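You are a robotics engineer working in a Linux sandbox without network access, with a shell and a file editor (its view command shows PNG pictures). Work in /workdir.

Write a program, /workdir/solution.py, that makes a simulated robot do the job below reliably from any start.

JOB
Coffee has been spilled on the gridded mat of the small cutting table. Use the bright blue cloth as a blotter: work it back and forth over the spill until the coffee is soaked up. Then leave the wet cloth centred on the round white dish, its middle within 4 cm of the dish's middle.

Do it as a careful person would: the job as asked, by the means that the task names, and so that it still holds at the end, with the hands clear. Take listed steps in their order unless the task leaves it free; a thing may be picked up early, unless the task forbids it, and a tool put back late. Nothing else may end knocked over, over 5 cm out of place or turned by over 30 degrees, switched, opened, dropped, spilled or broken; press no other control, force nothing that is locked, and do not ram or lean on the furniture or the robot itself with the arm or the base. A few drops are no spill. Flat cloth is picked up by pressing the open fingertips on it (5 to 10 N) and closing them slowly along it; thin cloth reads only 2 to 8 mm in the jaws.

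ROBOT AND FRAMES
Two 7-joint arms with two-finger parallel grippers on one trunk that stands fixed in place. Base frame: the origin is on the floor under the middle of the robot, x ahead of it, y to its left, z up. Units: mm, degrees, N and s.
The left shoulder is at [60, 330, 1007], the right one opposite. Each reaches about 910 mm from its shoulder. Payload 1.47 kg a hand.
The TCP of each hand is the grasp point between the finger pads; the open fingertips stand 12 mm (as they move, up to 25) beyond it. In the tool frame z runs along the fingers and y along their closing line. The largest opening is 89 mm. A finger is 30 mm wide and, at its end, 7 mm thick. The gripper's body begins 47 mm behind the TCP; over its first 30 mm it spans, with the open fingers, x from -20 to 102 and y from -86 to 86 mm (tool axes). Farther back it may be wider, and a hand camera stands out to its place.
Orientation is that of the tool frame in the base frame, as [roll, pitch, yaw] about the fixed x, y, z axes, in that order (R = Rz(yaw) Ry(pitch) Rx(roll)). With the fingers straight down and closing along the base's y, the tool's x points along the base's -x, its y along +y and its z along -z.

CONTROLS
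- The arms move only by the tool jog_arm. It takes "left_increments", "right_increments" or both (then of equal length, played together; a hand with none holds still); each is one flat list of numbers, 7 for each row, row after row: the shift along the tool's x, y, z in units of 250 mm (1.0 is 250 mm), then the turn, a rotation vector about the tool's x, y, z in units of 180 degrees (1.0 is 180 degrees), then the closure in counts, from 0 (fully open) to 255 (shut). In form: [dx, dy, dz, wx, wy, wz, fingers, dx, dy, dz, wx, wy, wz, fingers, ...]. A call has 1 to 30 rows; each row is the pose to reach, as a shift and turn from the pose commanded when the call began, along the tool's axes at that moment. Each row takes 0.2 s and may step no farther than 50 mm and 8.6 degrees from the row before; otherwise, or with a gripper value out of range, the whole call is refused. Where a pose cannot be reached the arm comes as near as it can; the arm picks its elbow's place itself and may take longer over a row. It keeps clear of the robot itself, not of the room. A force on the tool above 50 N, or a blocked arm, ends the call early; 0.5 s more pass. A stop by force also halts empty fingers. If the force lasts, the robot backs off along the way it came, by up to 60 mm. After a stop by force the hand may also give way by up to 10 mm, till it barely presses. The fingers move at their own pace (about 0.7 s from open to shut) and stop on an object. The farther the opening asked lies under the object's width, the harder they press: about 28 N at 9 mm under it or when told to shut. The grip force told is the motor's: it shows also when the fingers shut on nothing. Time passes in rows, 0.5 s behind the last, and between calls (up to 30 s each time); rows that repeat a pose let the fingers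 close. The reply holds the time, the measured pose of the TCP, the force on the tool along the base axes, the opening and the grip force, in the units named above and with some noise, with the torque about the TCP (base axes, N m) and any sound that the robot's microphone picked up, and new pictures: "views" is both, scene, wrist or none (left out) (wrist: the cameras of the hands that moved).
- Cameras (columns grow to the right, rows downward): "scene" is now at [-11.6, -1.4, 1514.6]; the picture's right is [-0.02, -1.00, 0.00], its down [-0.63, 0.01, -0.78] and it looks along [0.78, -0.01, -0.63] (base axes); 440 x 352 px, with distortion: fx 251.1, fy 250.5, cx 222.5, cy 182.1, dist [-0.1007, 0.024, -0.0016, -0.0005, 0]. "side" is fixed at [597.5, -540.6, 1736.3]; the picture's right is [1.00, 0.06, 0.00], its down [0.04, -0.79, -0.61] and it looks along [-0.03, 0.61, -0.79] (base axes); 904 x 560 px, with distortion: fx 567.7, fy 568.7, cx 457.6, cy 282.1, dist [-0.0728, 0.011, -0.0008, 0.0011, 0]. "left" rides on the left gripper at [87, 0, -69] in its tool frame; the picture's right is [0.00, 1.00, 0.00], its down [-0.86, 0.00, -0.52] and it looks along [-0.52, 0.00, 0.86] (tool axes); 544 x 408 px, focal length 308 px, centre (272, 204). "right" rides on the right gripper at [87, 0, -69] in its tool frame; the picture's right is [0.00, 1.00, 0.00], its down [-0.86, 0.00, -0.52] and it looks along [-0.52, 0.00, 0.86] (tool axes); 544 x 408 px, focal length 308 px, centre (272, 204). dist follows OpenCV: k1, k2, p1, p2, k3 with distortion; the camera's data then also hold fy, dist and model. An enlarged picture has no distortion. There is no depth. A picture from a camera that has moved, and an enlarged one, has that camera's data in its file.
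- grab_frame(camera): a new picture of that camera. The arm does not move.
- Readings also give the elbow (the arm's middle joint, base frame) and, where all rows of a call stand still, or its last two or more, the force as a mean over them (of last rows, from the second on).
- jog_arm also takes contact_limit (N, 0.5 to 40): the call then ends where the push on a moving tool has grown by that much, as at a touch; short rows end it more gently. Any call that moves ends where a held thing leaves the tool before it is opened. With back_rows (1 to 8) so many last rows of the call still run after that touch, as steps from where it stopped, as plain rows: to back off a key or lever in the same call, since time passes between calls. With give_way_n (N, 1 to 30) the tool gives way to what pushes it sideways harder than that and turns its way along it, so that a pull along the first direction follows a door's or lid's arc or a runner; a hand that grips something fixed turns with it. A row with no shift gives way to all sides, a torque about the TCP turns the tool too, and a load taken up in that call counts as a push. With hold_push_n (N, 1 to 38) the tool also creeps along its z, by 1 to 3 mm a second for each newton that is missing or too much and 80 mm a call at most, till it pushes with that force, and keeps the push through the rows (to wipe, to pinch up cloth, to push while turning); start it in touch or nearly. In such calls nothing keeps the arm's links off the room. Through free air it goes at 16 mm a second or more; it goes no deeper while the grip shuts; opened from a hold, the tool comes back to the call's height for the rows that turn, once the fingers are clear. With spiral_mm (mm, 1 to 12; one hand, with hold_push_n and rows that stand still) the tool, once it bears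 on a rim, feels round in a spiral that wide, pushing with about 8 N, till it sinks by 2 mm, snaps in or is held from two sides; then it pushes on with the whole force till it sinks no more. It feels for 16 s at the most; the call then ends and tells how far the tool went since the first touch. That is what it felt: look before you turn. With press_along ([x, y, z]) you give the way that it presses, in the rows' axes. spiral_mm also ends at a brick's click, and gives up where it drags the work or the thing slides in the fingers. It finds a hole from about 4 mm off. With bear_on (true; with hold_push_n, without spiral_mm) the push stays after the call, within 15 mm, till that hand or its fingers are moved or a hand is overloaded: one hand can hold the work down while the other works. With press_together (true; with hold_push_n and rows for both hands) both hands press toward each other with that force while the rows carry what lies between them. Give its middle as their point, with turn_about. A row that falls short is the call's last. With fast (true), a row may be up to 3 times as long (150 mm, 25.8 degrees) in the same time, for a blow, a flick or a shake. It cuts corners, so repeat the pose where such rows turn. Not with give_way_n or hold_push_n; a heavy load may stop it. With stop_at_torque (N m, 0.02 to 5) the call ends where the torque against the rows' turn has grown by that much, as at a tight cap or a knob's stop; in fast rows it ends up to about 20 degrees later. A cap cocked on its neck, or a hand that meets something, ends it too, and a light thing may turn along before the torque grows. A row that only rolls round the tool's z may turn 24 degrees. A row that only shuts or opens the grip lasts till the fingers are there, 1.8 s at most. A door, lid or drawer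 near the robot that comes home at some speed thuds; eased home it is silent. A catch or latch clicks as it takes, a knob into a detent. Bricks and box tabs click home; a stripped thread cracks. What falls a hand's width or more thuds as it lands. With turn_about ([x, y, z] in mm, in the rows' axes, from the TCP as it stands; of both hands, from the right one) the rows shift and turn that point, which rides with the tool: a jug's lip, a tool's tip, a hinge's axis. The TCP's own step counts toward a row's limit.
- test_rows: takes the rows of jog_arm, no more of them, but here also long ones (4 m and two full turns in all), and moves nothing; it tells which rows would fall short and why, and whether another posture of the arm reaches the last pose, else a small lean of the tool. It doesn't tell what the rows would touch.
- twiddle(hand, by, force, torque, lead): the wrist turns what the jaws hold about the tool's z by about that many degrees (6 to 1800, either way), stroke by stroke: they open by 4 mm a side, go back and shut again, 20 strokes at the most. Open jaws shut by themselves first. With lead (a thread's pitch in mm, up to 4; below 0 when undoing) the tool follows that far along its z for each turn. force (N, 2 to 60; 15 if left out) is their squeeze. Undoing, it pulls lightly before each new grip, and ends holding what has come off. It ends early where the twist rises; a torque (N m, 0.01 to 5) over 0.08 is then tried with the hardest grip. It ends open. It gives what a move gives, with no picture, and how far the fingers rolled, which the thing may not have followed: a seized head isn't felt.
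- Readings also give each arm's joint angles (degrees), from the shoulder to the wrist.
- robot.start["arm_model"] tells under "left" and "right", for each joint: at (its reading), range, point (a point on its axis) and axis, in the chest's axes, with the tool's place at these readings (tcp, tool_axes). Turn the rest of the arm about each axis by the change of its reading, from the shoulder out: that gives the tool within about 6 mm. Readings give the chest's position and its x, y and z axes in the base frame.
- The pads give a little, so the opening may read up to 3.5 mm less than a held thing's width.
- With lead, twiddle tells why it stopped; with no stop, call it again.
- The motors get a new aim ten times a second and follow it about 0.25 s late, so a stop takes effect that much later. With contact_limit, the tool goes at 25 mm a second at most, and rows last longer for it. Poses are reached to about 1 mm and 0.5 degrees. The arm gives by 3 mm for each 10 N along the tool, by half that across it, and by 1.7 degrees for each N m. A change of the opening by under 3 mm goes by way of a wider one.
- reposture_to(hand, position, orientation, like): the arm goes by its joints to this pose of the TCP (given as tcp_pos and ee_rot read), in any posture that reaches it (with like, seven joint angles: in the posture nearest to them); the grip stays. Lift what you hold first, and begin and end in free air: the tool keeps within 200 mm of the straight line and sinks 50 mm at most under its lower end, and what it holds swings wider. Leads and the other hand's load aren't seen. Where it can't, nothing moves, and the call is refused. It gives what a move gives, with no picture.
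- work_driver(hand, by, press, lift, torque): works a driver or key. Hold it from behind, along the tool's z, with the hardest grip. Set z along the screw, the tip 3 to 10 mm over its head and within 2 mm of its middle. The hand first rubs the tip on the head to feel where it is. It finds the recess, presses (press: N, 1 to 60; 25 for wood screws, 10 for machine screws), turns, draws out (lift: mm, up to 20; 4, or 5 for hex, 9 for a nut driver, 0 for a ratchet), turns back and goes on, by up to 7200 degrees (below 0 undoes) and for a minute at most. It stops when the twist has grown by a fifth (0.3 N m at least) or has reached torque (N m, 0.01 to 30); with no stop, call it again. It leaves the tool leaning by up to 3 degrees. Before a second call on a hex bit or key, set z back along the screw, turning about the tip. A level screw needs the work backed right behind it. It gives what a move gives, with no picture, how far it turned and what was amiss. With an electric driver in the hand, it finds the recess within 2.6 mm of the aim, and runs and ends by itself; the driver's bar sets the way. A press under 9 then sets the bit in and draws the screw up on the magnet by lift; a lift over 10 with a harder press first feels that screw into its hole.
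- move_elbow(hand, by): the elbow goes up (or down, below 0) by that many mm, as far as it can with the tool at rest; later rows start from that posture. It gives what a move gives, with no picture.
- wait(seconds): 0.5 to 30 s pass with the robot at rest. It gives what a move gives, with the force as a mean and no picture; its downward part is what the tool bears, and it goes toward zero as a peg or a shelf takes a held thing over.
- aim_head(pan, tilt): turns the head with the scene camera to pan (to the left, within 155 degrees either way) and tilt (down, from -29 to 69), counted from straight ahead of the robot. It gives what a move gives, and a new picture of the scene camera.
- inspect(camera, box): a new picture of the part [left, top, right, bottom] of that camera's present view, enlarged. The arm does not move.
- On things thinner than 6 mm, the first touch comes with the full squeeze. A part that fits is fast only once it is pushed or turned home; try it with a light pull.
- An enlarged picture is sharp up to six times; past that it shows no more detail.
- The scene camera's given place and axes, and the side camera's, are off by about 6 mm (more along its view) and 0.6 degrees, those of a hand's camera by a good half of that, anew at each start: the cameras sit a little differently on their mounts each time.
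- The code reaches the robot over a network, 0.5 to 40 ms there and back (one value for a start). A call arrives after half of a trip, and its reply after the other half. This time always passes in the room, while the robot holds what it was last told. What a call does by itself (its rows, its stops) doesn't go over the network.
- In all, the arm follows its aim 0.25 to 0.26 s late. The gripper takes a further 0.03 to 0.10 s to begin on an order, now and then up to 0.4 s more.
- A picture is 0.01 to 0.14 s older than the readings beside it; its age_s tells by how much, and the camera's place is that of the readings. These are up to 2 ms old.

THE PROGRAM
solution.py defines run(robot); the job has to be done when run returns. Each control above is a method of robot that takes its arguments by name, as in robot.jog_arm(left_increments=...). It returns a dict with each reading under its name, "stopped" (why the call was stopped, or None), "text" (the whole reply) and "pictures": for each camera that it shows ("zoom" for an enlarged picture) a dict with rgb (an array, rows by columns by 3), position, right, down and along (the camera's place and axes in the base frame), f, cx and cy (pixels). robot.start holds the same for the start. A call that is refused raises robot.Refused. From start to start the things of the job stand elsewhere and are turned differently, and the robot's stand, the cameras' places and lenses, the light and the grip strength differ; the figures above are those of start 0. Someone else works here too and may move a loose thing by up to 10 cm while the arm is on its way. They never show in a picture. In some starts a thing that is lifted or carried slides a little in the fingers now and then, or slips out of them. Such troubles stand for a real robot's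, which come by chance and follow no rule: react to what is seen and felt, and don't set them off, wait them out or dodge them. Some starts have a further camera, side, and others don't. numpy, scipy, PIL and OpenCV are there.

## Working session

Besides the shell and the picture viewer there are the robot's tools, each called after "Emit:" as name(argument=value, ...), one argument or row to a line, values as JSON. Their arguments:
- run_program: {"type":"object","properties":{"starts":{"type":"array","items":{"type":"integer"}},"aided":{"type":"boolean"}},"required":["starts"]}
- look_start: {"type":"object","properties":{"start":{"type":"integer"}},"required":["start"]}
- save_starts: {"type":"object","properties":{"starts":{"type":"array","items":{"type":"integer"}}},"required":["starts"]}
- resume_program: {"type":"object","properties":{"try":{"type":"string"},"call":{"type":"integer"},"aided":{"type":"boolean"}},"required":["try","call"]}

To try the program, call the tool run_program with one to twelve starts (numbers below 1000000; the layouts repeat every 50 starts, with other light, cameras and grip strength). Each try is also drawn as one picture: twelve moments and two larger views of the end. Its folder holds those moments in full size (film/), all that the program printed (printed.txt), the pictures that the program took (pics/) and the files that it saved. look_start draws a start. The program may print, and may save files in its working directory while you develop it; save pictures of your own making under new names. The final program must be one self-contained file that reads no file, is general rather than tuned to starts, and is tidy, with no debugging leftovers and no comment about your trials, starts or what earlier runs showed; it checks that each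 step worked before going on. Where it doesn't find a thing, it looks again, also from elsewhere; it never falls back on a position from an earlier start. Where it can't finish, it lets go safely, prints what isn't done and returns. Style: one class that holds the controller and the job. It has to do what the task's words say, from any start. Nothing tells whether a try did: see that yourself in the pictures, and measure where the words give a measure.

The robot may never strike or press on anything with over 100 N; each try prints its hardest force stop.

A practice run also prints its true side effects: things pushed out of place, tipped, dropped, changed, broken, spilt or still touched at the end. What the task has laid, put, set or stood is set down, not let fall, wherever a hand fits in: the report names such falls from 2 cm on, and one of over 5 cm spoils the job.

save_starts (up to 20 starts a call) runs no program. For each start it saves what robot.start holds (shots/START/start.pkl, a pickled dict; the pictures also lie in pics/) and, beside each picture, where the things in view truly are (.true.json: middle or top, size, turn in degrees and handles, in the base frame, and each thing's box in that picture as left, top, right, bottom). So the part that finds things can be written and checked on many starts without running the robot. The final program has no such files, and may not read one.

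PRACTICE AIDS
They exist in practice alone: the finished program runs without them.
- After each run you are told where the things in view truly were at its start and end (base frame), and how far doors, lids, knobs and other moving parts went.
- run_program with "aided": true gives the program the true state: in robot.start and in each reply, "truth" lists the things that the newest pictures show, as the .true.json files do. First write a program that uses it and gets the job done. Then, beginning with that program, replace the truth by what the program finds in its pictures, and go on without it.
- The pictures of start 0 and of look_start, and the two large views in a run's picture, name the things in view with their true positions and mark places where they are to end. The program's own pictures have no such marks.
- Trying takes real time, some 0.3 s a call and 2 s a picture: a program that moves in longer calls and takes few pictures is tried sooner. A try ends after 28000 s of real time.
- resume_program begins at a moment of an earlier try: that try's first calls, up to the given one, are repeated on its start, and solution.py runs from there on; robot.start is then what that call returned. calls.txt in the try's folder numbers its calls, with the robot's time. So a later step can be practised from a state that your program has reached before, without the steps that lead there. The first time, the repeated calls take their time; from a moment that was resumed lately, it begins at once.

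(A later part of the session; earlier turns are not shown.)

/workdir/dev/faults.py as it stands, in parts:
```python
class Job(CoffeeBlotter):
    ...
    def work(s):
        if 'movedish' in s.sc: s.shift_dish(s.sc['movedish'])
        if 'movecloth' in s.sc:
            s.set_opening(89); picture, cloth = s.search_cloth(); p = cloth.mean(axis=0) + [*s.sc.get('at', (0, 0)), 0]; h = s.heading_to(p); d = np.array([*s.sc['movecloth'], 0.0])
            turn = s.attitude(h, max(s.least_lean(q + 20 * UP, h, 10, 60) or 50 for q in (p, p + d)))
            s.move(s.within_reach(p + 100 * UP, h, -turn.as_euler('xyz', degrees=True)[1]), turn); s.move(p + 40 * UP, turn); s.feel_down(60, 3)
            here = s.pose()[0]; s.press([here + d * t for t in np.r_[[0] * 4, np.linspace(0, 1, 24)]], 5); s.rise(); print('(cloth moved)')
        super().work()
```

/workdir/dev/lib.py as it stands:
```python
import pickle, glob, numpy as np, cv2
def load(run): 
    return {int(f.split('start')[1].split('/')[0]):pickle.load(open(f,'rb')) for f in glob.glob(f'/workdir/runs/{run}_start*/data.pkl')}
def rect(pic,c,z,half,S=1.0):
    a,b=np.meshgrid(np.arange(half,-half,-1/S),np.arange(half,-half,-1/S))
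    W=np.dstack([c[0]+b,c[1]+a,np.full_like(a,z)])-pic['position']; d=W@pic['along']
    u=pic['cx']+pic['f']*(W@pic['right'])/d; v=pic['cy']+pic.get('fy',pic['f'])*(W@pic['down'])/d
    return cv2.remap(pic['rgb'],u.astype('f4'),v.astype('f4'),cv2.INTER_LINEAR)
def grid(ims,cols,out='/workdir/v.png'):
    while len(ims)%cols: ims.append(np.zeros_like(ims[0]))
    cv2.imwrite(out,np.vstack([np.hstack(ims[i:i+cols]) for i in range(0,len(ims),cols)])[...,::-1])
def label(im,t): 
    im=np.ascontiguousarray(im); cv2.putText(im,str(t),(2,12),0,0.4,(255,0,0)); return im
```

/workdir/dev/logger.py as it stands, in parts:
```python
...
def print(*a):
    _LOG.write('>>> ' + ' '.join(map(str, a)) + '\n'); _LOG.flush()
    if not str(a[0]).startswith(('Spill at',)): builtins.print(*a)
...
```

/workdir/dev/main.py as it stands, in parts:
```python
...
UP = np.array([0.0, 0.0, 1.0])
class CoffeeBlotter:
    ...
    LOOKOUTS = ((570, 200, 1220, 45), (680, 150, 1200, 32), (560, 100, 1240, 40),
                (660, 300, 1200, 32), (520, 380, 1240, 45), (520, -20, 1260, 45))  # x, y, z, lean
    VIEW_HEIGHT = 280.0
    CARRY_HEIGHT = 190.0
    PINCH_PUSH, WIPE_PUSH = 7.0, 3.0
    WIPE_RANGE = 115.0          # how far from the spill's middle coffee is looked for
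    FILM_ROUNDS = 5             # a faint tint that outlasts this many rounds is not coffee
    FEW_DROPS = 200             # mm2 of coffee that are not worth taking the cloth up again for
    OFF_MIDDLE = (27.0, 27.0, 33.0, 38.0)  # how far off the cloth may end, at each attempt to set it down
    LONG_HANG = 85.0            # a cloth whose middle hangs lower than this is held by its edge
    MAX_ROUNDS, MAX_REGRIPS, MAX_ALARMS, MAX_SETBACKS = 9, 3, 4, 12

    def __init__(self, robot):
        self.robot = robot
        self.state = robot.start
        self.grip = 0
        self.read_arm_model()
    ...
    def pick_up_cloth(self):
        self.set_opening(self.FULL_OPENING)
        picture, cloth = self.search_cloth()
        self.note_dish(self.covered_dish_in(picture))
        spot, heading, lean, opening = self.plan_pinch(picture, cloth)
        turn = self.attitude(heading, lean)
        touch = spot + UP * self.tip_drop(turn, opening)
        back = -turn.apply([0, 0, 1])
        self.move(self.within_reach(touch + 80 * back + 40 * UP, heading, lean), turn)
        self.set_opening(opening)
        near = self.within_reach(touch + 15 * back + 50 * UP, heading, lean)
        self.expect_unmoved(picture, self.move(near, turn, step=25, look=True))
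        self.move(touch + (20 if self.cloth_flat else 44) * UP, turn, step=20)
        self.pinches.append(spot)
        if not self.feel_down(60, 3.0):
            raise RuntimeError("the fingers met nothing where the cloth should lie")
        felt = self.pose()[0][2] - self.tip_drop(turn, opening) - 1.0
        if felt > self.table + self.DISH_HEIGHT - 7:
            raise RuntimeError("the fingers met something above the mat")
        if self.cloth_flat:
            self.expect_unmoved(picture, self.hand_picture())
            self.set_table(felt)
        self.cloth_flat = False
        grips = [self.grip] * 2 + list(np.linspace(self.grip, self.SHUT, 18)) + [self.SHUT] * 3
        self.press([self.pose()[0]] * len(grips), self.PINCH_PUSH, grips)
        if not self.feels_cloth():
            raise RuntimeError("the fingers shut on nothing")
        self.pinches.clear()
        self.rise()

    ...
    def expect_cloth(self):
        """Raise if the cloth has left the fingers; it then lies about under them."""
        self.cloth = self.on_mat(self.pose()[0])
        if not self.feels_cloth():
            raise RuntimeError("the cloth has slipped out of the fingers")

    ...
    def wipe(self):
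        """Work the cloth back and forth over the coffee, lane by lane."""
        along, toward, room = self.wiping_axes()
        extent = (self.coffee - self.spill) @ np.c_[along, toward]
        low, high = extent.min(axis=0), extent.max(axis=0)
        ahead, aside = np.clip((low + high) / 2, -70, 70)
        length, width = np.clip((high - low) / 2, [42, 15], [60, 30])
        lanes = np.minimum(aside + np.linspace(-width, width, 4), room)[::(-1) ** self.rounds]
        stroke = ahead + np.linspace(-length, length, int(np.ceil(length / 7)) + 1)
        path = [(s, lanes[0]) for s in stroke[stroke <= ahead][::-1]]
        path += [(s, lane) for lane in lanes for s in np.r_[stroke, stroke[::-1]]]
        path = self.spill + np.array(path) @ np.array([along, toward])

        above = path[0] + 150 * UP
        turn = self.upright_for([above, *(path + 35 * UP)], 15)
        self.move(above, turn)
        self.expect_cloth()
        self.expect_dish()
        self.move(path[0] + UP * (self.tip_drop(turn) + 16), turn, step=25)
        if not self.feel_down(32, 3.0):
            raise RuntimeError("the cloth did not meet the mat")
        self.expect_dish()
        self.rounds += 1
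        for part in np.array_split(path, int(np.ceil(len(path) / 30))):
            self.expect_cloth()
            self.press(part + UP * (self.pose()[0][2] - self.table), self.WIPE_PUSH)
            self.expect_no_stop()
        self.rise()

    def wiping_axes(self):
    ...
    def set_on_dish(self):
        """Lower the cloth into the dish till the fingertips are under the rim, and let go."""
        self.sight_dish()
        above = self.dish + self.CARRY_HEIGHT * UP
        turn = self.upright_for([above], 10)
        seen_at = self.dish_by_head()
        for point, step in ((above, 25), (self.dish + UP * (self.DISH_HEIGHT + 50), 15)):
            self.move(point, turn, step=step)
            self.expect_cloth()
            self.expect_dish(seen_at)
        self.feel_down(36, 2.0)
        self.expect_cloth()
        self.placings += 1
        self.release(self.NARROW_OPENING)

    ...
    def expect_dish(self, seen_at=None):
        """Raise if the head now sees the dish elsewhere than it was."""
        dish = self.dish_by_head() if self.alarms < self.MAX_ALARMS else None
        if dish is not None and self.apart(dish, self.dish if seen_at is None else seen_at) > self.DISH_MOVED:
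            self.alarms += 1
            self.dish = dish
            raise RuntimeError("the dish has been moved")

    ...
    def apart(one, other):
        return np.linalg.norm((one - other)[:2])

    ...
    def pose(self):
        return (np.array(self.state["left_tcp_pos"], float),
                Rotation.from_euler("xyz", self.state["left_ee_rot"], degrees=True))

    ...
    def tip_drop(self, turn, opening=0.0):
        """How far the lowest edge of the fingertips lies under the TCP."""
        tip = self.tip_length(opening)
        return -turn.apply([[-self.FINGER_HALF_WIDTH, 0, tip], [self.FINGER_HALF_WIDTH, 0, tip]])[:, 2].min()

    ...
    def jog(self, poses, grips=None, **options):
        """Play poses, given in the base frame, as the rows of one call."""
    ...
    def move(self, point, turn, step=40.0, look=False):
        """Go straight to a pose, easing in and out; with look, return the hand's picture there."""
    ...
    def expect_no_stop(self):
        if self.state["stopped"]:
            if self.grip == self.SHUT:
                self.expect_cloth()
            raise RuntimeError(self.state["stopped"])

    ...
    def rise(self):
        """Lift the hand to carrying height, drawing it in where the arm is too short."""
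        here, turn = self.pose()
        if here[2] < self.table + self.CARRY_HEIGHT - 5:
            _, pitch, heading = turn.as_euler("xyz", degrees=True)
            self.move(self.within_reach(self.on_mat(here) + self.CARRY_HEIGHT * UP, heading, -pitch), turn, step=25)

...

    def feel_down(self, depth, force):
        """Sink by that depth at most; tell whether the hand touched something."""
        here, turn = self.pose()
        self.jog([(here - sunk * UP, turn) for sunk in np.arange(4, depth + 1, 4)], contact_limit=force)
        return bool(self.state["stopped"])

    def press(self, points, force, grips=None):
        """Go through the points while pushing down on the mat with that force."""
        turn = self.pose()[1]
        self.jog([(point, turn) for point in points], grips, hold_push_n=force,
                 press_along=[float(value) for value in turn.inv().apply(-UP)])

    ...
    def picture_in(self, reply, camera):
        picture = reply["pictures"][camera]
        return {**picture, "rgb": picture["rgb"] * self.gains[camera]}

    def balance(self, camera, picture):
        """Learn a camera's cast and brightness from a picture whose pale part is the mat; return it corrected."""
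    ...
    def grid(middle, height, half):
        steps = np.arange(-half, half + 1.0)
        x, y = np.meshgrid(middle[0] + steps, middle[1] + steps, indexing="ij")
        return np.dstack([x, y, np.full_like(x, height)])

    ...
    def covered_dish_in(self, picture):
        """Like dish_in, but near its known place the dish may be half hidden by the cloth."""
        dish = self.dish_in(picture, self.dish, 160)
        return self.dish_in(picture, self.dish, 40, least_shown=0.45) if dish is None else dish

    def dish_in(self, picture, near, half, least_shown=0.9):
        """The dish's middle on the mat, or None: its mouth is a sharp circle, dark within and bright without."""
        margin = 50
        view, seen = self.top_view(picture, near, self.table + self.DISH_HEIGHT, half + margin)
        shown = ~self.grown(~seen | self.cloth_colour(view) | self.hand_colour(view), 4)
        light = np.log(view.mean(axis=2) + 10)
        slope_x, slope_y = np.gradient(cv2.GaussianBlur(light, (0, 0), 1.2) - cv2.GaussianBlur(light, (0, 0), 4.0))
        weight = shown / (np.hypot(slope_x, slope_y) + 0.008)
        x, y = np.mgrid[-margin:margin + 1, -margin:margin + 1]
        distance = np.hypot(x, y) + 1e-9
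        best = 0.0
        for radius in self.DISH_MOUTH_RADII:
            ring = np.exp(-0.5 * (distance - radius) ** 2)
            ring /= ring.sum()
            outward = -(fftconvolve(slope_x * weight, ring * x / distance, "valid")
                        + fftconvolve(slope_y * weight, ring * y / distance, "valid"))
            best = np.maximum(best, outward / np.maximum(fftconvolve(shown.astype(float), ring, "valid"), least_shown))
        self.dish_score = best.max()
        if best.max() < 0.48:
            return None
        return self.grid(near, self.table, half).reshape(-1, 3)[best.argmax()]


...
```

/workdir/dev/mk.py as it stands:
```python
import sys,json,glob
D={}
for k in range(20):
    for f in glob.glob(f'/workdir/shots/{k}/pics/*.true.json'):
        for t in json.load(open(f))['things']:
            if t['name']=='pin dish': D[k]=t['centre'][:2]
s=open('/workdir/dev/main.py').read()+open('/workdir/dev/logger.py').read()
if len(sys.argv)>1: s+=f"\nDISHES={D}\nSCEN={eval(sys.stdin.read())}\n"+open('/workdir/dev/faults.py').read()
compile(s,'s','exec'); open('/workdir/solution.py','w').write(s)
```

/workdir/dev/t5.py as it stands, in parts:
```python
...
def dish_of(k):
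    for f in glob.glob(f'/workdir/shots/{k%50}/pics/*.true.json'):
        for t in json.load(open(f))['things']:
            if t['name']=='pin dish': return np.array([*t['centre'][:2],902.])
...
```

```bash
cd /workdir && cut -c1-170 runs/018_start416/log.txt | sed -n 6,72p | grep -v "^[0-9]* inspect zoom<cloth_hang"; echo; sed -n 6,24p runs/018_start309/log.txt | cut -c1-150
```

```text
5 inspect zoom<aim_head_at_spill<survey blue=[825, 260, 903] pin =[633, 349, 919]
>>> Spill at [601. 198. 903.], dish at [634. 347. 903.].
6 [21] move<shift_dish<work p=[636, 300, 1092] lean=10 Fz=-0.6 w=89.0 gf=0.1 blue=[825, 260, 903] pin =[633, 349, 919]  
7 [22] set_opening<shift_dish<work p=[636, 300, 1092] lean=10 Fz=-0.5 w=40.0 gf=0.0 blue=[825, 260, 903] pin =[633, 349, 919]  
8 [26] move<shift_dish<work p=[636, 300, 942] lean=10 Fz=0.0 w=40.0 gf=0.1 blue=[825, 260, 903] pin =[549, 401, 919]  
9 [29] set_opening<shift_dish<work p=[637, 301, 943] lean=10 Fz=0.2 w=0.0 gf=22.7 blue=[825, 260, 903] pin =[549, 401, 919]  
10 [32] move<shift_dish<work p=[621, 219, 944] lean=10 Fz=0.4 w=0.0 gf=22.3 blue=[825, 260, 903] pin =[549, 401, 919]  
11 [34] set_opening<shift_dish<work p=[621, 219, 944] lean=10 Fz=-1.0 w=40.0 gf=0.0 blue=[825, 260, 903] pin =[549, 401, 919]  
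12 [37] move<rise<shift_dish<work p=[620, 219, 1093] lean=10 Fz=-0.7 w=40.0 gf=0.1 blue=[825, 260, 903] pin =[549, 401, 919]  
13 [38] set_opening<shift_dish<work p=[620, 219, 1093] lean=10 Fz=-0.7 w=88.6 gf=0.0 blue=[825, 260, 903] pin =[549, 401, 919]  
>>> (dish moved)
14 [40] move<look_down<search_cloth<search_cloth<pick_up_cloth p=[726, 268, 1183] lean=30 Fz=0.2 w=88.6 gf=0.0 blue=[825, 260, 903] pin =[549, 401, 919]  
15 [44] move<pick_up_cloth p=[791, 259, 1035] lean=18 Fz=-0.3 w=88.6 gf=0.1 blue=[825, 260, 903] pin =[549, 401, 919]  
16 [45] move<pick_up_cloth p=[811, 260, 982] lean=18 Fz=0.3 w=88.6 gf=0.0 blue=[825, 260, 903] pin =[549, 401, 919]  
17 [47] move<pick_up_cloth p=[826, 258, 939] lean=18 Fz=-0.4 w=88.6 gf=0.0 blue=[825, 260, 903] pin =[549, 401, 919]  
18 [49] feel_down<pick_up_cloth p=[826, 259, 919] lean=18 Fz=0.4 w=88.6 gf=0.1 blue=[825, 260, 903] pin =[549, 401, 919] STOP stopped in row 7 (left hand): the force on t
19 grab_frame hand_picture<pick_up_cloth blue=[825, 260, 903] pin =[549, 401, 919]
20 [58] press<pick_up_cloth p=[827, 260, 931] lean=18 Fz=7.0 w=2.3 gf=27.8 blue=[829, 258, 908] pin =[549, 401, 919]  
21 [60] move<rise<pick_up_cloth p=[767, 266, 1086] lean=18 Fz=0.7 w=2.3 gf=27.5 blue=[770, 267, 1042] pin =[549, 401, 919]  
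22 [62] move<hover<hold_aside p=[663, 137, 1093] lean=15 Fz=-0.2 w=2.3 gf=27.7 blue=[665, 138, 1049] pin =[549, 401, 919]  
23 inspect zoom<dish_by_head<hold_aside blue=[665, 138, 1049] pin =[549, 401, 919]
25 [64] move<wipe p=[607, 176, 1052] lean=15 Fz=-0.1 w=2.3 gf=27.8 blue=[608, 177, 1008] pin =[549, 401, 919]  
26 inspect zoom<dish_by_head<expect_dish<wipe blue=[608, 177, 1008] pin =[549, 401, 919]
27 [67] move<wipe p=[607, 174, 946] lean=15 Fz=0.3 w=2.3 gf=28.0 blue=[609, 176, 917] pin =[549, 401, 919]  
28 [69] feel_down<wipe p=[607, 173, 932] lean=15 Fz=2.1 w=2.3 gf=27.6 blue=[609, 173, 909] pin =[549, 401, 919] STOP stopped in row 6 (left hand): the force on the tool c
29 inspect zoom<dish_by_head<expect_dish<wipe blue=[609, 173, 909] pin =[549, 401, 919]
30 [76] press<wipe p=[615, 193, 931] lean=15 Fz=2.7 w=2.3 gf=27.8 blue=[610, 190, 908] pin =[549, 401, 919]  
31 [82] press<wipe p=[634, 235, 931] lean=15 Fz=1.7 w=2.3 gf=27.7 blue=[628, 229, 909] pin =[549, 401, 919]  
32 [85] move<rise<wipe p=[635, 235, 1092] lean=15 Fz=-0.2 w=2.3 gf=27.7 blue=[636, 233, 1048] pin =[549, 401, 919]  
33 [87] move<hover<hold_aside p=[663, 135, 1092] lean=15 Fz=-0.3 w=2.3 gf=28.0 blue=[665, 134, 1048] pin =[549, 401, 919]  
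34 inspect zoom<dish_by_head<hold_aside blue=[665, 134, 1048] pin =[549, 401, 919]
36 inspect zoom<coffee_left blue=[665, 134, 1048] pin =[549, 401, 919]
>>> After round 1 of wiping, 1095 mm2 of the mat are wet.
37 [89] move<wipe p=[596, 238, 1051] lean=15 Fz=-1.2 w=2.3 gf=27.4 blue=[597, 237, 1007] pin =[549, 401, 919]  
38 inspect zoom<dish_by_head<expect_dish<wipe blue=[597, 237, 1007] pin =[549, 401, 919]
39 [91] move<wipe p=[597, 237, 947] lean=15 Fz=-0.2 w=2.3 gf=27.8 blue=[599, 236, 916] pin =[549, 401, 919]  
40 [93] feel_down<wipe p=[598, 237, 931] lean=15 Fz=1.3 w=2.3 gf=27.6 blue=[599, 236, 910] pin =[549, 401, 919] STOP stopped in row 6 (left hand): the force on the tool c
41 inspect zoom<dish_by_head<expect_dish<wipe blue=[599, 236, 910] pin =[549, 401, 919]
42 [98] press<wipe p=[614, 221, 931] lean=15 Fz=1.8 w=2.3 gf=27.9 blue=[619, 225, 908] pin =[549, 401, 919]  
43 [103] press<wipe p=[568, 187, 931] lean=15 Fz=2.9 w=2.3 gf=27.8 blue=[572, 192, 909] pin =[549, 401, 919]  
44 [108] press<wipe p=[650, 190, 930] lean=15 Fz=2.9 w=2.3 gf=27.9 blue=[645, 189, 909] pin =[549, 401, 919]  
45 [111] move<rise<wipe p=[650, 190, 1092] lean=15 Fz=0.1 w=2.3 gf=27.6 blue=[651, 190, 1049] pin =[549, 401, 919]  
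46 [112] move<hover<hold_aside p=[664, 136, 1092] lean=15 Fz=0.9 w=2.3 gf=28.1 blue=[664, 137, 1049] pin =[549, 401, 919]  
47 inspect zoom<dish_by_head<hold_aside blue=[664, 137, 1049] pin =[549, 401, 919]
49 inspect zoom<coffee_left blue=[664, 135, 1049] pin =[549, 401, 919]
>>> After round 2 of wiping, 0 mm2 of the mat are wet.
50 [114] move<hover<sight_dish<set_on_dish<set_on_dish p=[596, 274, 1094] lean=15 Fz=0.6 w=2.3 gf=27.9 blue=[596, 273, 1051] pin =[549, 401, 919]  
51 inspect zoom<dish_by_head<set_on_dish<set_on_dish blue=[596, 273, 1051] pin =[549, 401, 919]
52 [117] move<set_on_dish<set_on_dish p=[552, 399, 1092] lean=10 Fz=-0.1 w=2.3 gf=28.2 blue=[549, 399, 1048] pin =[549, 401, 919]  
53 inspect zoom<dish_by_head<expect_dish<set_on_dish<set_on_dish blue=[549, 399, 1048] pin =[549, 401, 919]
54 [120] move<set_on_dish<set_on_dish p=[548, 399, 986] lean=10 Fz=0.3 w=2.3 gf=27.5 blue=[545, 400, 949] pin =[549, 401, 919]  
55 inspect zoom<dish_by_head<expect_dish<set_on_dish<set_on_dish blue=[545, 400, 949] pin =[549, 401, 919]
56 [123] feel_down<set_on_dish<set_on_dish p=[548, 400, 950] lean=10 Fz=0.7 w=2.3 gf=28.0 blue=[544, 400, 934] pin =[549, 401, 919]  
57 [125] set_opening<release<set_on_dish<set_on_dish p=[549, 399, 950] lean=10 Fz=-0.3 w=36.2 gf=0.1 blue=[546, 398, 934] pin =[549, 401, 919]  
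58 [127] move<rise<release<set_on_dish<set_on_dish p=[549, 400, 1094] lean=10 Fz=0.0 w=36.2 gf=0.1 blue=[546, 398, 934] pin =[549, 401, 919]  
59 [128] set_opening<check_end p=[549, 400, 1094] lean=10 Fz=-0.3 w=88.7 gf=0.1 blue=[546, 398, 934] pin =[549, 401, 919]  
60 [130] move<look_down<check_end p=[452, 384, 1182] lean=30 Fz=-0.3 w=88.7 gf=0.0 blue=[546, 398, 934] pin =[549, 401, 919]  
>>> The cloth's middle lies 7 mm from the dish's.
61 inspect zoom<coffee_left<check_end blue=[546, 398, 934] pin =[549, 401, 919]
>>> Done: the coffee is soaked up and the cloth lies centred on the dish.

5 inspect zoom<aim_head_at_spill<survey blue=[925, 160, 903] pin =[758, 306, 919]
>>> Spill at [696.  99. 901.], dish at [755. 305. 901.].
6 [20] move<look_down<search_cloth<search_cloth<work p=[766, 188, 1181] lean=38 Fz=0.4 w=88.8 gf=0.1 blue=[925, 160, 903] pin =[758, 306, 919]  
7 [25] move<work p=[870, 160, 1001] lean=50 Fz=-0.6 w=88.8 gf=0.1 blue=[925, 160, 903] pin =[758, 306, 919]  
8 [26] move<work p=[871, 159, 942] lean=50 Fz=0.0 w=88.8 gf=0.0 blue=[925, 160, 903] pin =[758, 306, 919]  
9 [28] feel_down<work p=[872, 158, 922] lean=50 Fz=0.4 w=88.8 gf=0.1 blue=[925, 159, 903] pin =[758, 306, 919] STOP stopped in row 7 (left hand): the 
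10 [34] press<work p=[930, 157, 922] lean=50 Fz=5.0 w=88.8 gf=0.2 blue=[983, 158, 903] pin =[758, 306, 919]  
11 [37] move<rise<work p=[893, 166, 1086] lean=50 Fz=-0.4 w=88.8 gf=0.0 blue=[982, 159, 903] pin =[758, 306, 919]  
>>> (cloth moved)
12 [38] move<rise p=[888, 166, 1090] lean=50 Fz=0.0 w=88.8 gf=0.2 blue=[982, 159, 903] pin =[758, 306, 919]  
13 [40] move<look_down<search_cloth<search_cloth<pick_up_cloth p=[766, 190, 1181] lean=39 Fz=-1.7 w=88.8 gf=0.0 blue=[982, 159, 903] pin =[758, 306, 9
14 [42] move<look_down<search_cloth<search_cloth<pick_up_cloth p=[764, 198, 1182] lean=47 Fz=0.1 w=88.8 gf=0.2 blue=[982, 159, 903] pin =[758, 306, 91
15 [56] move<pick_up_cloth p=[865, 195, 1007] lean=54 Fz=0.6 w=88.8 gf=0.0 blue=[982, 159, 903] pin =[758, 306, 919]  
16 [58] move<pick_up_cloth p=[916, 184, 980] lean=54 Fz=0.1 w=88.8 gf=0.1 blue=[982, 159, 903] pin =[758, 306, 919]  
17 [60] move<pick_up_cloth p=[928, 180, 940] lean=54 Fz=0.1 w=88.8 gf=0.1 blue=[982, 159, 903] pin =[758, 306, 919]  
18 [62] feel_down<pick_up_cloth p=[929, 183, 922] lean=54 Fz=1.4 w=88.8 gf=0.1 blue=[982, 159, 903] pin =[758, 306, 919] STOP stopped in row 6 (left h
19 grab_frame hand_picture<pick_up_cloth blue=[982, 159, 903] pin =[758, 306, 919]
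20 [75] press<pick_up_cloth p=[929, 182, 929] lean=55 Fz=7.2 w=2.0 gf=28.2 blue=[984, 164, 907] pin =[758, 306, 919]  
21 [78] move<rise<pick_up_cloth p=[908, 186, 1082] lean=54 Fz=0.2 w=2.5 gf=28.0 blue=[942, 175, 1022] pin =[758, 306, 919]  
```

View /workdir/runs/018_start416/film.png

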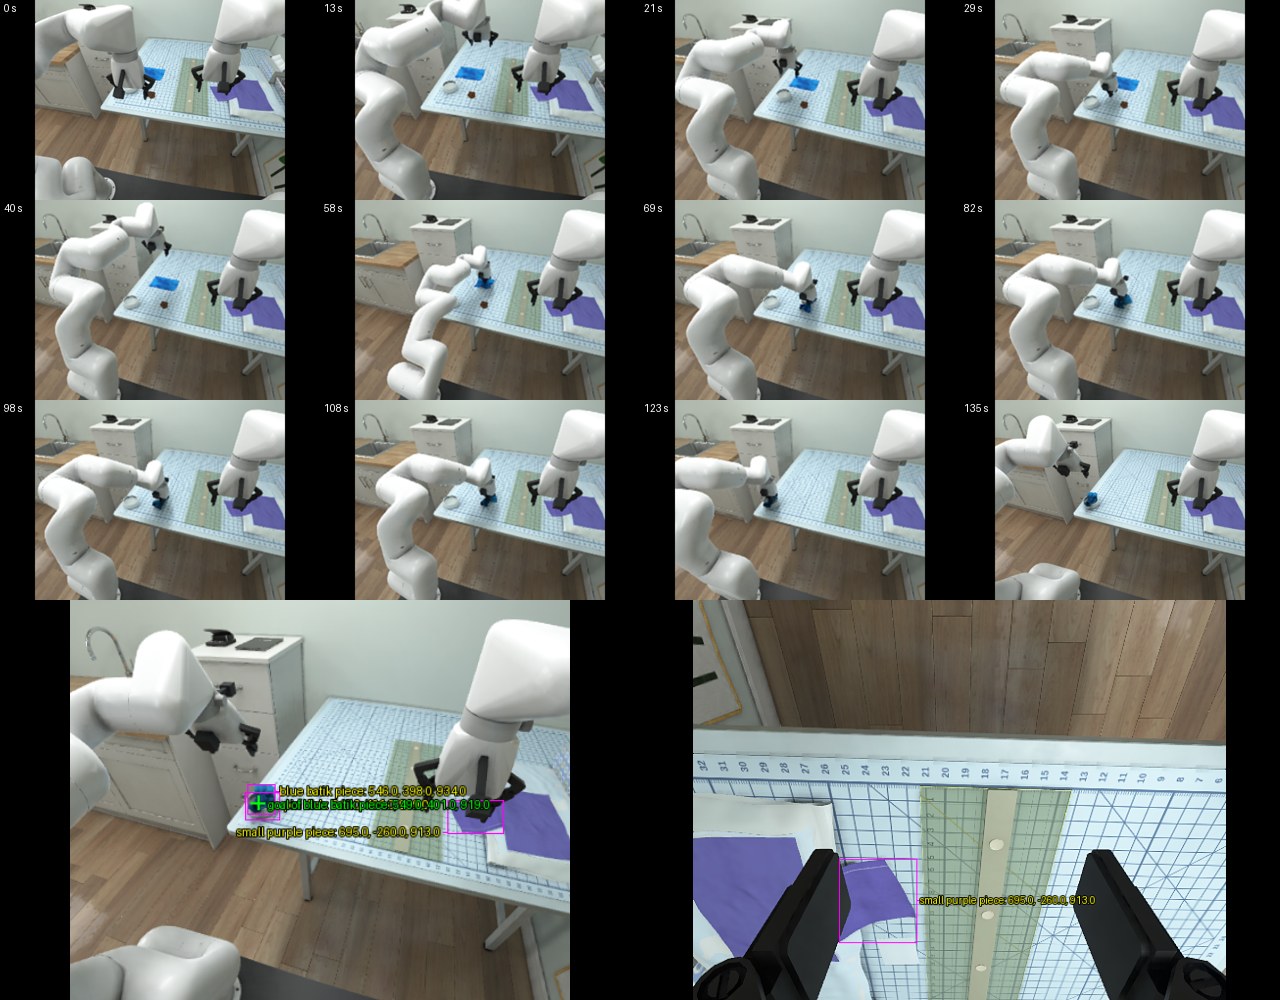

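```bash
cd /workdir && python3 - <<'E'
s=open('dev/main.py').read()
def rep(a,b,n=1):
    global s
    assert s.count(a)==n,(a,s.count(a)); s=s.replace(a,b)
rep('''        self.move(touch + (20 if self.cloth_flat else 44) * UP, turn, step=20)
        self.pinches.append(spot)
        if not self.feel_down(60, 3.0):
''','''        self.pinches.append(spot)
        if not (self.feel_to(touch + (20 if self.cloth_flat else 40) * UP, 3.0) or self.feel_to(touch - 25 * UP, 3.0)):
''')
rep('''        self.move(above, turn)
        self.expect_cloth()
        self.expect_dish()
        self.move(path[0] + UP * (self.tip_drop(turn) + 16), turn, step=25)
        if not self.feel_down(32, 3.0):
            raise RuntimeError("the cloth did not meet the mat")
        self.expect_dish()
        self.rounds += 1
        for part in np.array_split(path, int(np.ceil(len(path) / 30))):
            self.expect_cloth()
            self.press(part + UP * (self.pose()[0][2] - self.table), self.WIPE_PUSH)
            self.expect_no_stop()
        self.rise()
''','''        touch = path[0] + UP * self.tip_drop(turn)
        self.move(above, turn)
        self.expect_cloth()
        self.expect_dish()
        self.move(touch + UP * (self.DISH_HEIGHT + 10), turn, step=25)
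        if not self.feel_to(touch - 14 * UP, 3.0):
            raise RuntimeError("the cloth did not meet the mat")
        if self.pose()[0][2] > touch[2] + self.DISH_HEIGHT - 10:
            raise RuntimeError("the cloth met something above the mat")
        self.rounds += 1
        for part in np.array_split(path, int(np.ceil(len(path) / 30))):
            self.expect_cloth()
            self.expect_dish()
            self.press(part + UP * (self.pose()[0][2] - self.table), self.WIPE_PUSH)
            self.expect_no_stop()
        self.rise()
''')
rep('''        self.feel_down(36, 2.0)
        self.expect_cloth()
''','''        self.feel_to(self.dish + UP * (self.tip_drop(turn) + self.DISH_HEIGHT - 13), 2.0)
        self.expect_cloth()
        self.expect_dish(seen_at)
''')
rep('''    def feel_down(self, depth, force):
        """Sink by that depth at most; tell whether the hand touched something."""
        here, turn = self.pose()
        self.jog([(here - sunk * UP, turn) for sunk in np.arange(4, depth + 1, 4)], contact_limit=force)
''','''    def feel_to(self, point, force):
        """Go slowly toward a point; tell whether the hand touched something on the way."""
        here, turn = self.pose()
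        count = int(np.clip(np.ceil(np.linalg.norm(point - here) / 4), 1, 30))
        self.jog([(place, turn) for place in np.linspace(here, point, count + 1)[1:]], contact_limit=force)
''')
rep('''        """Like dish_in, but near its known place the dish may be half hidden by the cloth."""
        dish = self.dish_in(picture, self.dish, 160)
        return self.dish_in(picture, self.dish, 40, least_shown=0.45) if dish is None else dish
''','''        """Like dish_in, but the dish may be half hidden by the cloth."""
        return self.dish_in(picture, self.dish, 130, least_shown=0.45)
''')
rep("(27.0, 27.0, 33.0, 38.0)","(24.0, 26.0, 30.0, 36.0)")
open('dev/main.py','w').write(s)
s=open('dev/faults.py').read()
rep("s.feel_down(60, 3)","s.feel_to(p, 3)")
open('dev/faults.py','w').write(s)
E
cat > dev/t9.py <<'E'
import sys; sys.path.insert(0,'/workdir/dev')
from t5 import *
out=[]
for run in sys.argv[1:]:
    for f in sorted(glob.glob(f'/workdir/runs/{run}_start*/data.pkl')):
        k=int(f.split('start')[1].split('/')[0]); E=pickle.load(open(f,'rb'))
        j=main.CoffeeBlotter(R); j.table=902.
        j.balance('left',j.picture_in({'pictures':{'left':E[1]['pic']}},'left')); o=[]
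        for e in E:
            if not e['tag'].startswith(('move<look_down<check_end','move<look_down<search_cloth')): continue
            t=e['truth'].get('pin dish'); d=np.array([*t['centre'][:2],902.]) if t else dish_of(k)
            p=j.picture_in({'pictures':{'left':e['pic']}},'left')
            q=j.dish_in(p,d,130,0.45); s=j.dish_score; fs=[]
            for off in ((0,-170),(0,170),(170,0),(-170,0)):
                j.dish_in(p,d+[*off,0],130,0.45); fs.append(j.dish_score)
            o.append(f"{s:.2f}/{'-' if q is None else round(j.apart(q,d))}/{max(fs):.2f}")
        print(k,' '.join(o))
E
python3 dev/t9.py 012 017 018
python3 - <<'E'
import pickle,glob,numpy as np
S=[pickle.load(open(f,'rb')) for f in glob.glob('/workdir/shots/*/start.pkl')]
for key in ('left_tcp_pos','right_tcp_pos','left_joint angles','chest position'):
    A=np.array([s[key] for s in S]); print(key,A.min(0),A.max(0))
A=np.array([s['left_ee_rot'] for s in S]); A[:,[0,2]]%=360; print(A.min(0),A.max(0))
E
```

```text
150 0.79/2/0.35 0.74/1/0.33
201 0.79/3/0.35 0.75/1/0.40 0.80/3/0.33 0.80/3/0.34
202 0.69/6/0.33 0.73/9/0.36 0.70/3/0.39 0.54/4/0.33
203 0.72/5/0.36 0.65/3/0.27
204 0.70/7/0.31 0.79/5/0.32
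205 0.70/5/0.33 0.73/4/0.34
206 0.75/4/0.38 0.78/4/0.35
207 0.77/5/0.40 0.60/6/0.33
208 0.75/3/0.35 0.59/2/0.34
209 0.72/5/0.36 0.76/5/0.30 0.72/5/0.34 0.69/4/0.34
210 0.53/3/0.36 0.82/3/0.32 0.83/3/0.29 0.74/5/0.32 0.80/3/0.36
211 0.74/4/0.37 0.58/4/0.32
301 0.76/3/0.36 0.75/4/0.35 0.73/4/0.33 0.67/1/0.34
302 0.77/0/0.36 0.77/0/0.32 0.80/1/0.32 0.66/0/0.32
303 0.76/1/0.40 0.82/4/0.32 0.84/4/0.28 0.81/3/0.31 0.80/4/0.40 0.80/4/0.39 0.82/4/0.29 0.81/4/0.36 0.82/4/0.34 0.82/4/0.37 0.82/4/0.39 0.81/4/0.29 0.82/4/0.31 0.83/4/0.32 0.80/4/0.28 0.81/4/0.29
309 0.75/3/0.40
311 0.75/3/0.35 0.73/3/0.32 0.68/3/0.31 0.69/3/0.31 0.64/3/0.32 0.72/3/0.33 0.69/3/0.31 0.63/3/0.30 0.65/3/0.31 0.66/3/0.32 0.61/3/0.33 0.64/3/0.31 0.62/3/0.32
312 0.81/3/0.35
313 0.72/3/0.33 0.83/2/0.34 0.81/2/0.33 0.80/0/0.31
319 0.81/6/0.36 0.82/4/0.30
354 0.69/3/0.36 0.76/3/0.33 0.70/4/0.36 0.74/3/0.32 0.72/4/0.32
364 0.72/7/0.33 0.79/4/0.32 0.76/4/0.32 0.69/4/0.38 0.77/4/0.33 0.72/4/0.31 0.73/5/0.31 0.75/4/0.30 0.72/4/0.31 0.69/4/0.32 0.74/5/0.32 0.76/4/0.32 0.76/4/0.31
407 0.75/4/0.42 0.75/4/0.41 0.75/4/0.35 0.73/2/0.32
418 0.74/4/0.31 0.82/4/0.31 0.82/3/0.35 0.77/4/0.37
303 0.78/1/0.40 0.82/4/0.30 0.78/3/0.30 0.82/4/0.29
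309 0.75/2/0.40 0.75/2/0.40 0.76/2/0.33 0.39/-/0.31
311 0.74/3/0.37 0.65/3/0.31 0.69/2/0.33
312 0.81/4/0.35 0.77/3/0.29 0.76/4/0.35
364 0.69/7/0.35 0.60/4/0.38 0.72/4/0.36
368 0.72/3/0.31 0.80/2/0.32 0.73/1/0.30 0.76/1/0.33
400 0.77/6/0.34 0.75/8/0.34 0.75/6/0.31 0.78/6/0.28 0.75/4/0.30
402 0.67/3/0.39 0.77/4/0.31 0.80/3/0.29 0.74/3/0.31
405 0.75/4/0.37 0.77/4/0.36
413 0.70/6/0.38 0.79/8/0.30
416 0.62/4/0.33 0.73/1/0.35
417 0.72/6/0.28 0.71/4/0.31
left_tcp_pos [ 314.7  114.9 1117.7] [ 416.8  281.5 1218.9]
right_tcp_pos [ 344.6 -185.9 1111.4] [ 457.3  -67.1 1218.1]
left_joint angles [  46.   -56.5  -47.2   92.2  -38.7   89.3 -146. ] [  99.5  -13.5   -9.6  121.    -2.3  109.2 -123.8]
chest position [-2.0000e-01 -2.0000e-01  1.0068e+03] [2.0000e-01 2.0000e-01 1.0072e+03]
[ 1.799e+02 -1.000e-01  1.799e+02] [1.8e+02 1.0e-01 1.8e+02]
```

```bash
cd /workdir && sed -i 's/130, least_shown=0.45)/130, least_shown=0.5)/; s/if best.max() < 0.48:/if best.max() < 0.49:/' dev/main.py && python3 - <<'E'
import sys; sys.path.insert(0,'/workdir/dev')
from lib import *
import json
out=[]
for f in glob.glob('/workdir/shots/*/start.pkl'):
    k=int(f.split('/')[-2]); s=pickle.load(open(f,'rb')); p=s['pictures']['scene']; eye=p['position']
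    c=[t['centre'] for g in glob.glob(f'/workdir/shots/{k}/pics/*true.json') for t in json.load(open(g))['things'] if t['name'][:4]=='blue'][0]
    sp=np.array(c)+[-226,-58,-1]; r=np.array(s['right_tcp_pos']); u=(sp-eye)/np.linalg.norm(sp-eye)
    d=min(np.linalg.norm(np.cross(r+[0,0,h]-eye,u)) for h in range(0,300,20))
    out.append((d,k,sp,p,r))
out.sort(key=lambda o:o[0]); ims=[]
for d,k,sp,p,r in out[:10]:
    print(k,round(d),r,sp); v=rect(p,sp,902,150); cv2.circle(v,(150,150),115,(255,0,0),1); ims.append(label(v,k))
grid(ims,5)
E
```

```text
369 172 [ 374.8 -113.5 1185.8] [649. 102. 902.]
259 175 [ 373.6 -117.3 1115.5] [699. 102. 902.]
267 176 [ 371.3 -124.8 1176.6] [699. 102. 902.]
352 177 [ 372.6 -120.4 1139.6] [699. 102. 902.]
419 178 [ 371.8 -122.9 1208.6] [649. 102. 902.]
304 179 [ 371.7 -123.4 1161.3] [649. 102. 902.]
354 183 [ 370.4 -127.5 1114.6] [649. 102. 902.]
404 184 [ 371.7 -122.9 1202.2] [649. 102. 902.]
307 184 [ 386.   -67.1 1171.1] [649. 202. 902.]
365 184 [ 379.8  -95.  1137.1] [649. 152. 902.]
```

View /workdir/v.png

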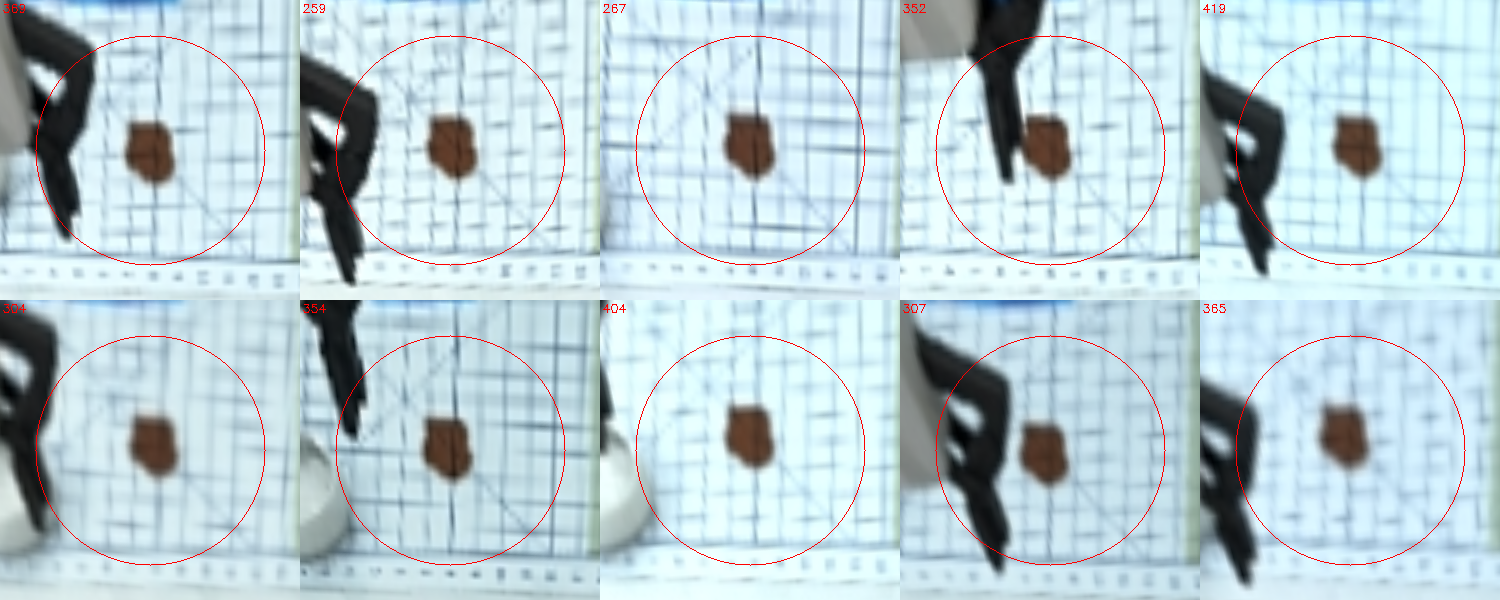

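```bash
cd /workdir && python3 dev/mk.py f <<'E'
{0:{'drop':[('feel_to<set_on_dish<set_on_dish',1,0.0)]},
 1:{'dishmem':[('zoom<dish_by_head<set_on_dish<set_on_dish',1,(0,0))],'off':(-60,-50),'keep':1},
 2:{},
 3:{'movedish':(0,-55)},
 4:{'drop':[('press<wipe',2,0.2)]},
 6:{'drop':[('move<set_on_dish<set_on_dish',1,0.35)]},
 7:{'off':(-30,0)},
 8:{'clothmem':(40,-40)},
 10:{'drop':[('move<set_on_dish<set_on_dish',1,0.45)]},
 12:{'drop':[('move<hover<hold_aside',1,0.25)]},
 15:{'drop':[('move<hover<sight_dish<set_on_dish<set_on_dish',1,0.8)]},
 19:{},
}
E
```

```text
(no output)
```

Emit:
run_program(
  starts=[450,451,452,453,454,456,457,458,460,462,465,469],
  aided=true,
)

```text
start 450: the program ran to its end; ended at 124 s after 58 calls; force stops 0; side effects: none; picture: runs/019_start450/film.png
truly, at the start (base frame, mm): blue batik piece middle [875.0, 210.0, 903.0]; pin dish middle [674.0, 324.0, 919.0], turned -131.0 degrees
truly, at the end (base frame, mm): blue batik piece middle [668.0, 323.0, 931.0]; pin dish middle [674.0, 324.0, 919.0], turned -131.0 degrees
scenario 0 {'drop': [('feel_to<set_on_dish<set_on_dish', 1, 0.0)]}
After round 1 of wiping, 3097 mm2 of the mat are wet.
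After round 2 of wiping, 0 mm2 of the mat are wet.
(dropped)
The cloth's middle lies 15 mm from the dish's.
Done: the coffee is soaked up and the cloth lies centred on the dish.

start 451: the program ran to its end; ended at 167 s after 77 calls; force stops 0; side effects: none; picture: runs/019_start451/film.png
truly, at the start (base frame, mm): blue batik piece middle [875.0, 210.0, 903.0]; pin dish middle [731.0, 289.0, 919.0], turned -126.0 degrees
truly, at the end (base frame, mm): blue batik piece middle [732.0, 287.0, 931.0]; pin dish middle [731.0, 289.0, 919.0], turned -126.0 degrees
scenario 1 {'dishmem': [('zoom<dish_by_head<set_on_dish<set_on_dish', 1, (0, 0))], 'off': (-60, -50), 'keep': 1}
After round 1 of wiping, 1845 mm2 of the mat are wet.
After round 2 of wiping, 0 mm2 of the mat are wet.
(dish memory shifted)
The cloth's middle lies 87 mm from the dish's.
After round 2 of wiping, 0 mm2 of the mat are wet.
The cloth's middle lies 1 mm from the dish's.
Done: the coffee is soaked up and the cloth lies centred on the dish.

start 452: the program ran to its end; ended at 116 s after 57 calls; force stops 0; side effects: none; picture: runs/019_start452/film.png
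truly, at the start (base frame, mm): blue batik piece middle [925.0, 160.0, 903.0]; pin dish middle [772.0, 306.0, 919.0], turned 17.0 degrees
truly, at the end (base frame, mm): blue batik piece middle [776.0, 308.0, 928.0]; pin dish middle [772.0, 306.0, 919.0], turned 17.0 degrees
scenario 2 {}
After round 1 of wiping, 2952 mm2 of the mat are wet.
After round 2 of wiping, 0 mm2 of the mat are wet.
The cloth's middle lies 5 mm from the dish's.
Done: the coffee is soaked up and the cloth lies centred on the dish.

start 453: the program ran to its end; ended at 138 s after 65 calls; force stops 0; side effects: pin dish was pushed out of place; picture: runs/019_start453/film.png
truly, at the start (base frame, mm): blue batik piece middle [875.0, 210.0, 903.0]; pin dish middle [662.0, 288.0, 919.0], turned -155.0 degrees
truly, at the end (base frame, mm): blue batik piece middle [664.0, 243.0, 932.0]; pin dish middle [668.0, 236.0, 919.0], turned -164.0 degrees
scenario 3 {'movedish': (0, -55)}
(dish moved)
After round 1 of wiping, 2045 mm2 of the mat are wet.
After round 2 of wiping, 0 mm2 of the mat are wet.
The cloth's middle lies 7 mm from the dish's.
Done: the coffee is soaked up and the cloth lies centred on the dish.

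start 454: the program ran to its end; ended at 92 s after 43 calls; force stops 0; side effects: none; picture: runs/019_start454/film.png
truly, at the start (base frame, mm): blue batik piece middle [875.0, 160.0, 903.0]; pin dish middle [585.0, 247.0, 919.0], turned 166.0 degrees
truly, at the end (base frame, mm): blue batik piece middle [572.0, 238.0, 932.0]; pin dish middle [585.0, 247.0, 919.0], turned 166.0 degrees
scenario 4 {'drop': [('press<wipe', 2, 0.2)]}
(dropped)
After round 1 of wiping, 0 mm2 of the mat are wet.
The cloth's middle lies 14 mm from the dish's.
Done: the coffee is soaked up and the cloth lies centred on the dish.

start 456: the program ran to its end; ended at 190 s after 89 calls; force stops 0; side effects: none; picture: runs/019_start456/film.png
truly, at the start (base frame, mm): blue batik piece middle [825.0, 160.0, 903.0]; pin dish middle [630.0, 249.0, 919.0], turned -129.0 degrees
truly, at the end (base frame, mm): blue batik piece middle [639.0, 247.0, 933.0]; pin dish middle [630.0, 249.0, 919.0], turned -129.0 degrees
scenario 6 {'drop': [('move<set_on_dish<set_on_dish', 1, 0.35)]}
After round 1 of wiping, 2719 mm2 of the mat are wet.
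After round 2 of wiping, 464 mm2 of the mat are wet.
After round 3 of wiping, 0 mm2 of the mat are wet.
(dropped)
Trying again: the cloth has slipped out of the fingers
After round 3 of wiping, 0 mm2 of the mat are wet.
The cloth's middle lies 8 mm from the dish's.
Done: the coffee is soaked up and the cloth lies centred on the dish.

start 457: the program ran to its end; ended at 161 s after 78 calls; force stops 0; side effects: none; picture: runs/019_start457/film.png
truly, at the start (base frame, mm): blue batik piece middle [875.0, 260.0, 903.0]; pin dish middle [663.0, 359.0, 919.0], turned 147.0 degrees
truly, at the end (base frame, mm): blue batik piece middle [639.0, 361.0, 931.0]; pin dish middle [663.0, 358.0, 919.0], turned 147.0 degrees
scenario 7 {'off': (-30, 0)}
After round 1 of wiping, 1946 mm2 of the mat are wet.
After round 2 of wiping, 0 mm2 of the mat are wet.
The cloth's middle lies 39 mm from the dish's.
After round 2 of wiping, 0 mm2 of the mat are wet.
The cloth's middle lies 25 mm from the dish's.
Done: the coffee is soaked up and the cloth lies centred on the dish.

start 458: the program ran to its end; ended at 121 s after 60 calls; force stops 0; side effects: none; picture: runs/019_start458/film.png
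truly, at the start (base frame, mm): blue batik piece middle [875.0, 210.0, 903.0]; pin dish middle [686.0, 360.0, 919.0], turned -34.0 degrees
truly, at the end (base frame, mm): blue batik piece middle [680.0, 355.0, 934.0]; pin dish middle [686.0, 360.0, 919.0], turned -34.0 degrees
scenario 8 {'clothmem': (40, -40)}
Trying again: the cloth has been moved
After round 1 of wiping, 1798 mm2 of the mat are wet.
After round 2 of wiping, 0 mm2 of the mat are wet.
The cloth's middle lies 3 mm from the dish's.
Done: the coffee is soaked up and the cloth lies centred on the dish.

start 460: the program ran to its end; ended at 195 s after 88 calls; force stops 0; side effects: none; picture: runs/019_start460/film.png
truly, at the start (base frame, mm): blue batik piece middle [875.0, 210.0, 903.0]; pin dish middle [576.0, 328.0, 919.0], turned -157.0 degrees
truly, at the end (base frame, mm): blue batik piece middle [596.0, 229.0, 938.0]; pin dish middle [616.0, 231.0, 919.0], turned -147.0 degrees
scenario 10 {'drop': [('move<set_on_dish<set_on_dish', 1, 0.45)]}
After round 1 of wiping, 1713 mm2 of the mat are wet.
After round 2 of wiping, 81 mm2 of the mat are wet.
After round 3 of wiping, 0 mm2 of the mat are wet.
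(dropped)
Trying again: the cloth has slipped out of the fingers
After round 3 of wiping, 0 mm2 of the mat are wet.
The cloth's middle lies 23 mm from the dish's.
Done: the coffee is soaked up and the cloth lies centred on the dish.

start 462: the program ran to its end; ended at 164 s after 79 calls; force stops 0; side effects: none; picture: runs/019_start462/film.png
truly, at the start (base frame, mm): blue batik piece middle [875.0, 210.0, 903.0]; pin dish middle [745.0, 261.0, 919.0], turned 8.0 degrees
truly, at the end (base frame, mm): blue batik piece middle [748.0, 263.0, 936.0]; pin dish middle [745.0, 261.0, 919.0], turned 8.0 degrees
scenario 12 {'drop': [('move<hover<hold_aside', 1, 0.25)]}
(dropped)
Trying again: the cloth has slipped out of the fingers
After round 1 of wiping, 2474 mm2 of the mat are wet.
After round 2 of wiping, 202 mm2 of the mat are wet.
After round 3 of wiping, 0 mm2 of the mat are wet.
The cloth's middle lies 8 mm from the dish's.
Done: the coffee is soaked up and the cloth lies centred on the dish.

start 465: the program ran to its end; ended at 157 s after 72 calls; force stops 0; side effects: none; picture: runs/019_start465/film.png
truly, at the start (base frame, mm): blue batik piece middle [875.0, 210.0, 903.0]; pin dish middle [571.0, 329.0, 919.0], turned 62.0 degrees
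truly, at the end (base frame, mm): blue batik piece middle [570.0, 321.0, 936.0]; pin dish middle [571.0, 329.0, 919.0], turned 62.0 degrees
scenario 15 {'drop': [('move<hover<sight_dish<set_on_dish<set_on_dish', 1, 0.8)]}
After round 1 of wiping, 958 mm2 of the mat are wet.
After round 2 of wiping, 0 mm2 of the mat are wet.
(dropped)
Trying again: the cloth has slipped out of the fingers
After round 2 of wiping, 0 mm2 of the mat are wet.
The cloth's middle lies 9 mm from the dish's.
Done: the coffee is soaked up and the cloth lies centred on the dish.

start 469: the program ran to its end; ended at 141 s after 70 calls; force stops 0; side effects: none; picture: runs/019_start469/film.png
truly, at the start (base frame, mm): blue batik piece middle [875.0, 160.0, 903.0]; pin dish middle [625.0, 293.0, 919.0], turned -114.0 degrees
truly, at the end (base frame, mm): blue batik piece middle [614.0, 296.0, 933.0]; pin dish middle [625.0, 293.0, 919.0], turned -114.0 degrees
scenario 19 {}
After round 1 of wiping, 2135 mm2 of the mat are wet.
After round 2 of wiping, 59 mm2 of the mat are wet.
After round 3 of wiping, 0 mm2 of the mat are wet.
The cloth's middle lies 10 mm from the dish's.
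Done: the coffee is soaked up and the cloth lies centred on the dish.
```

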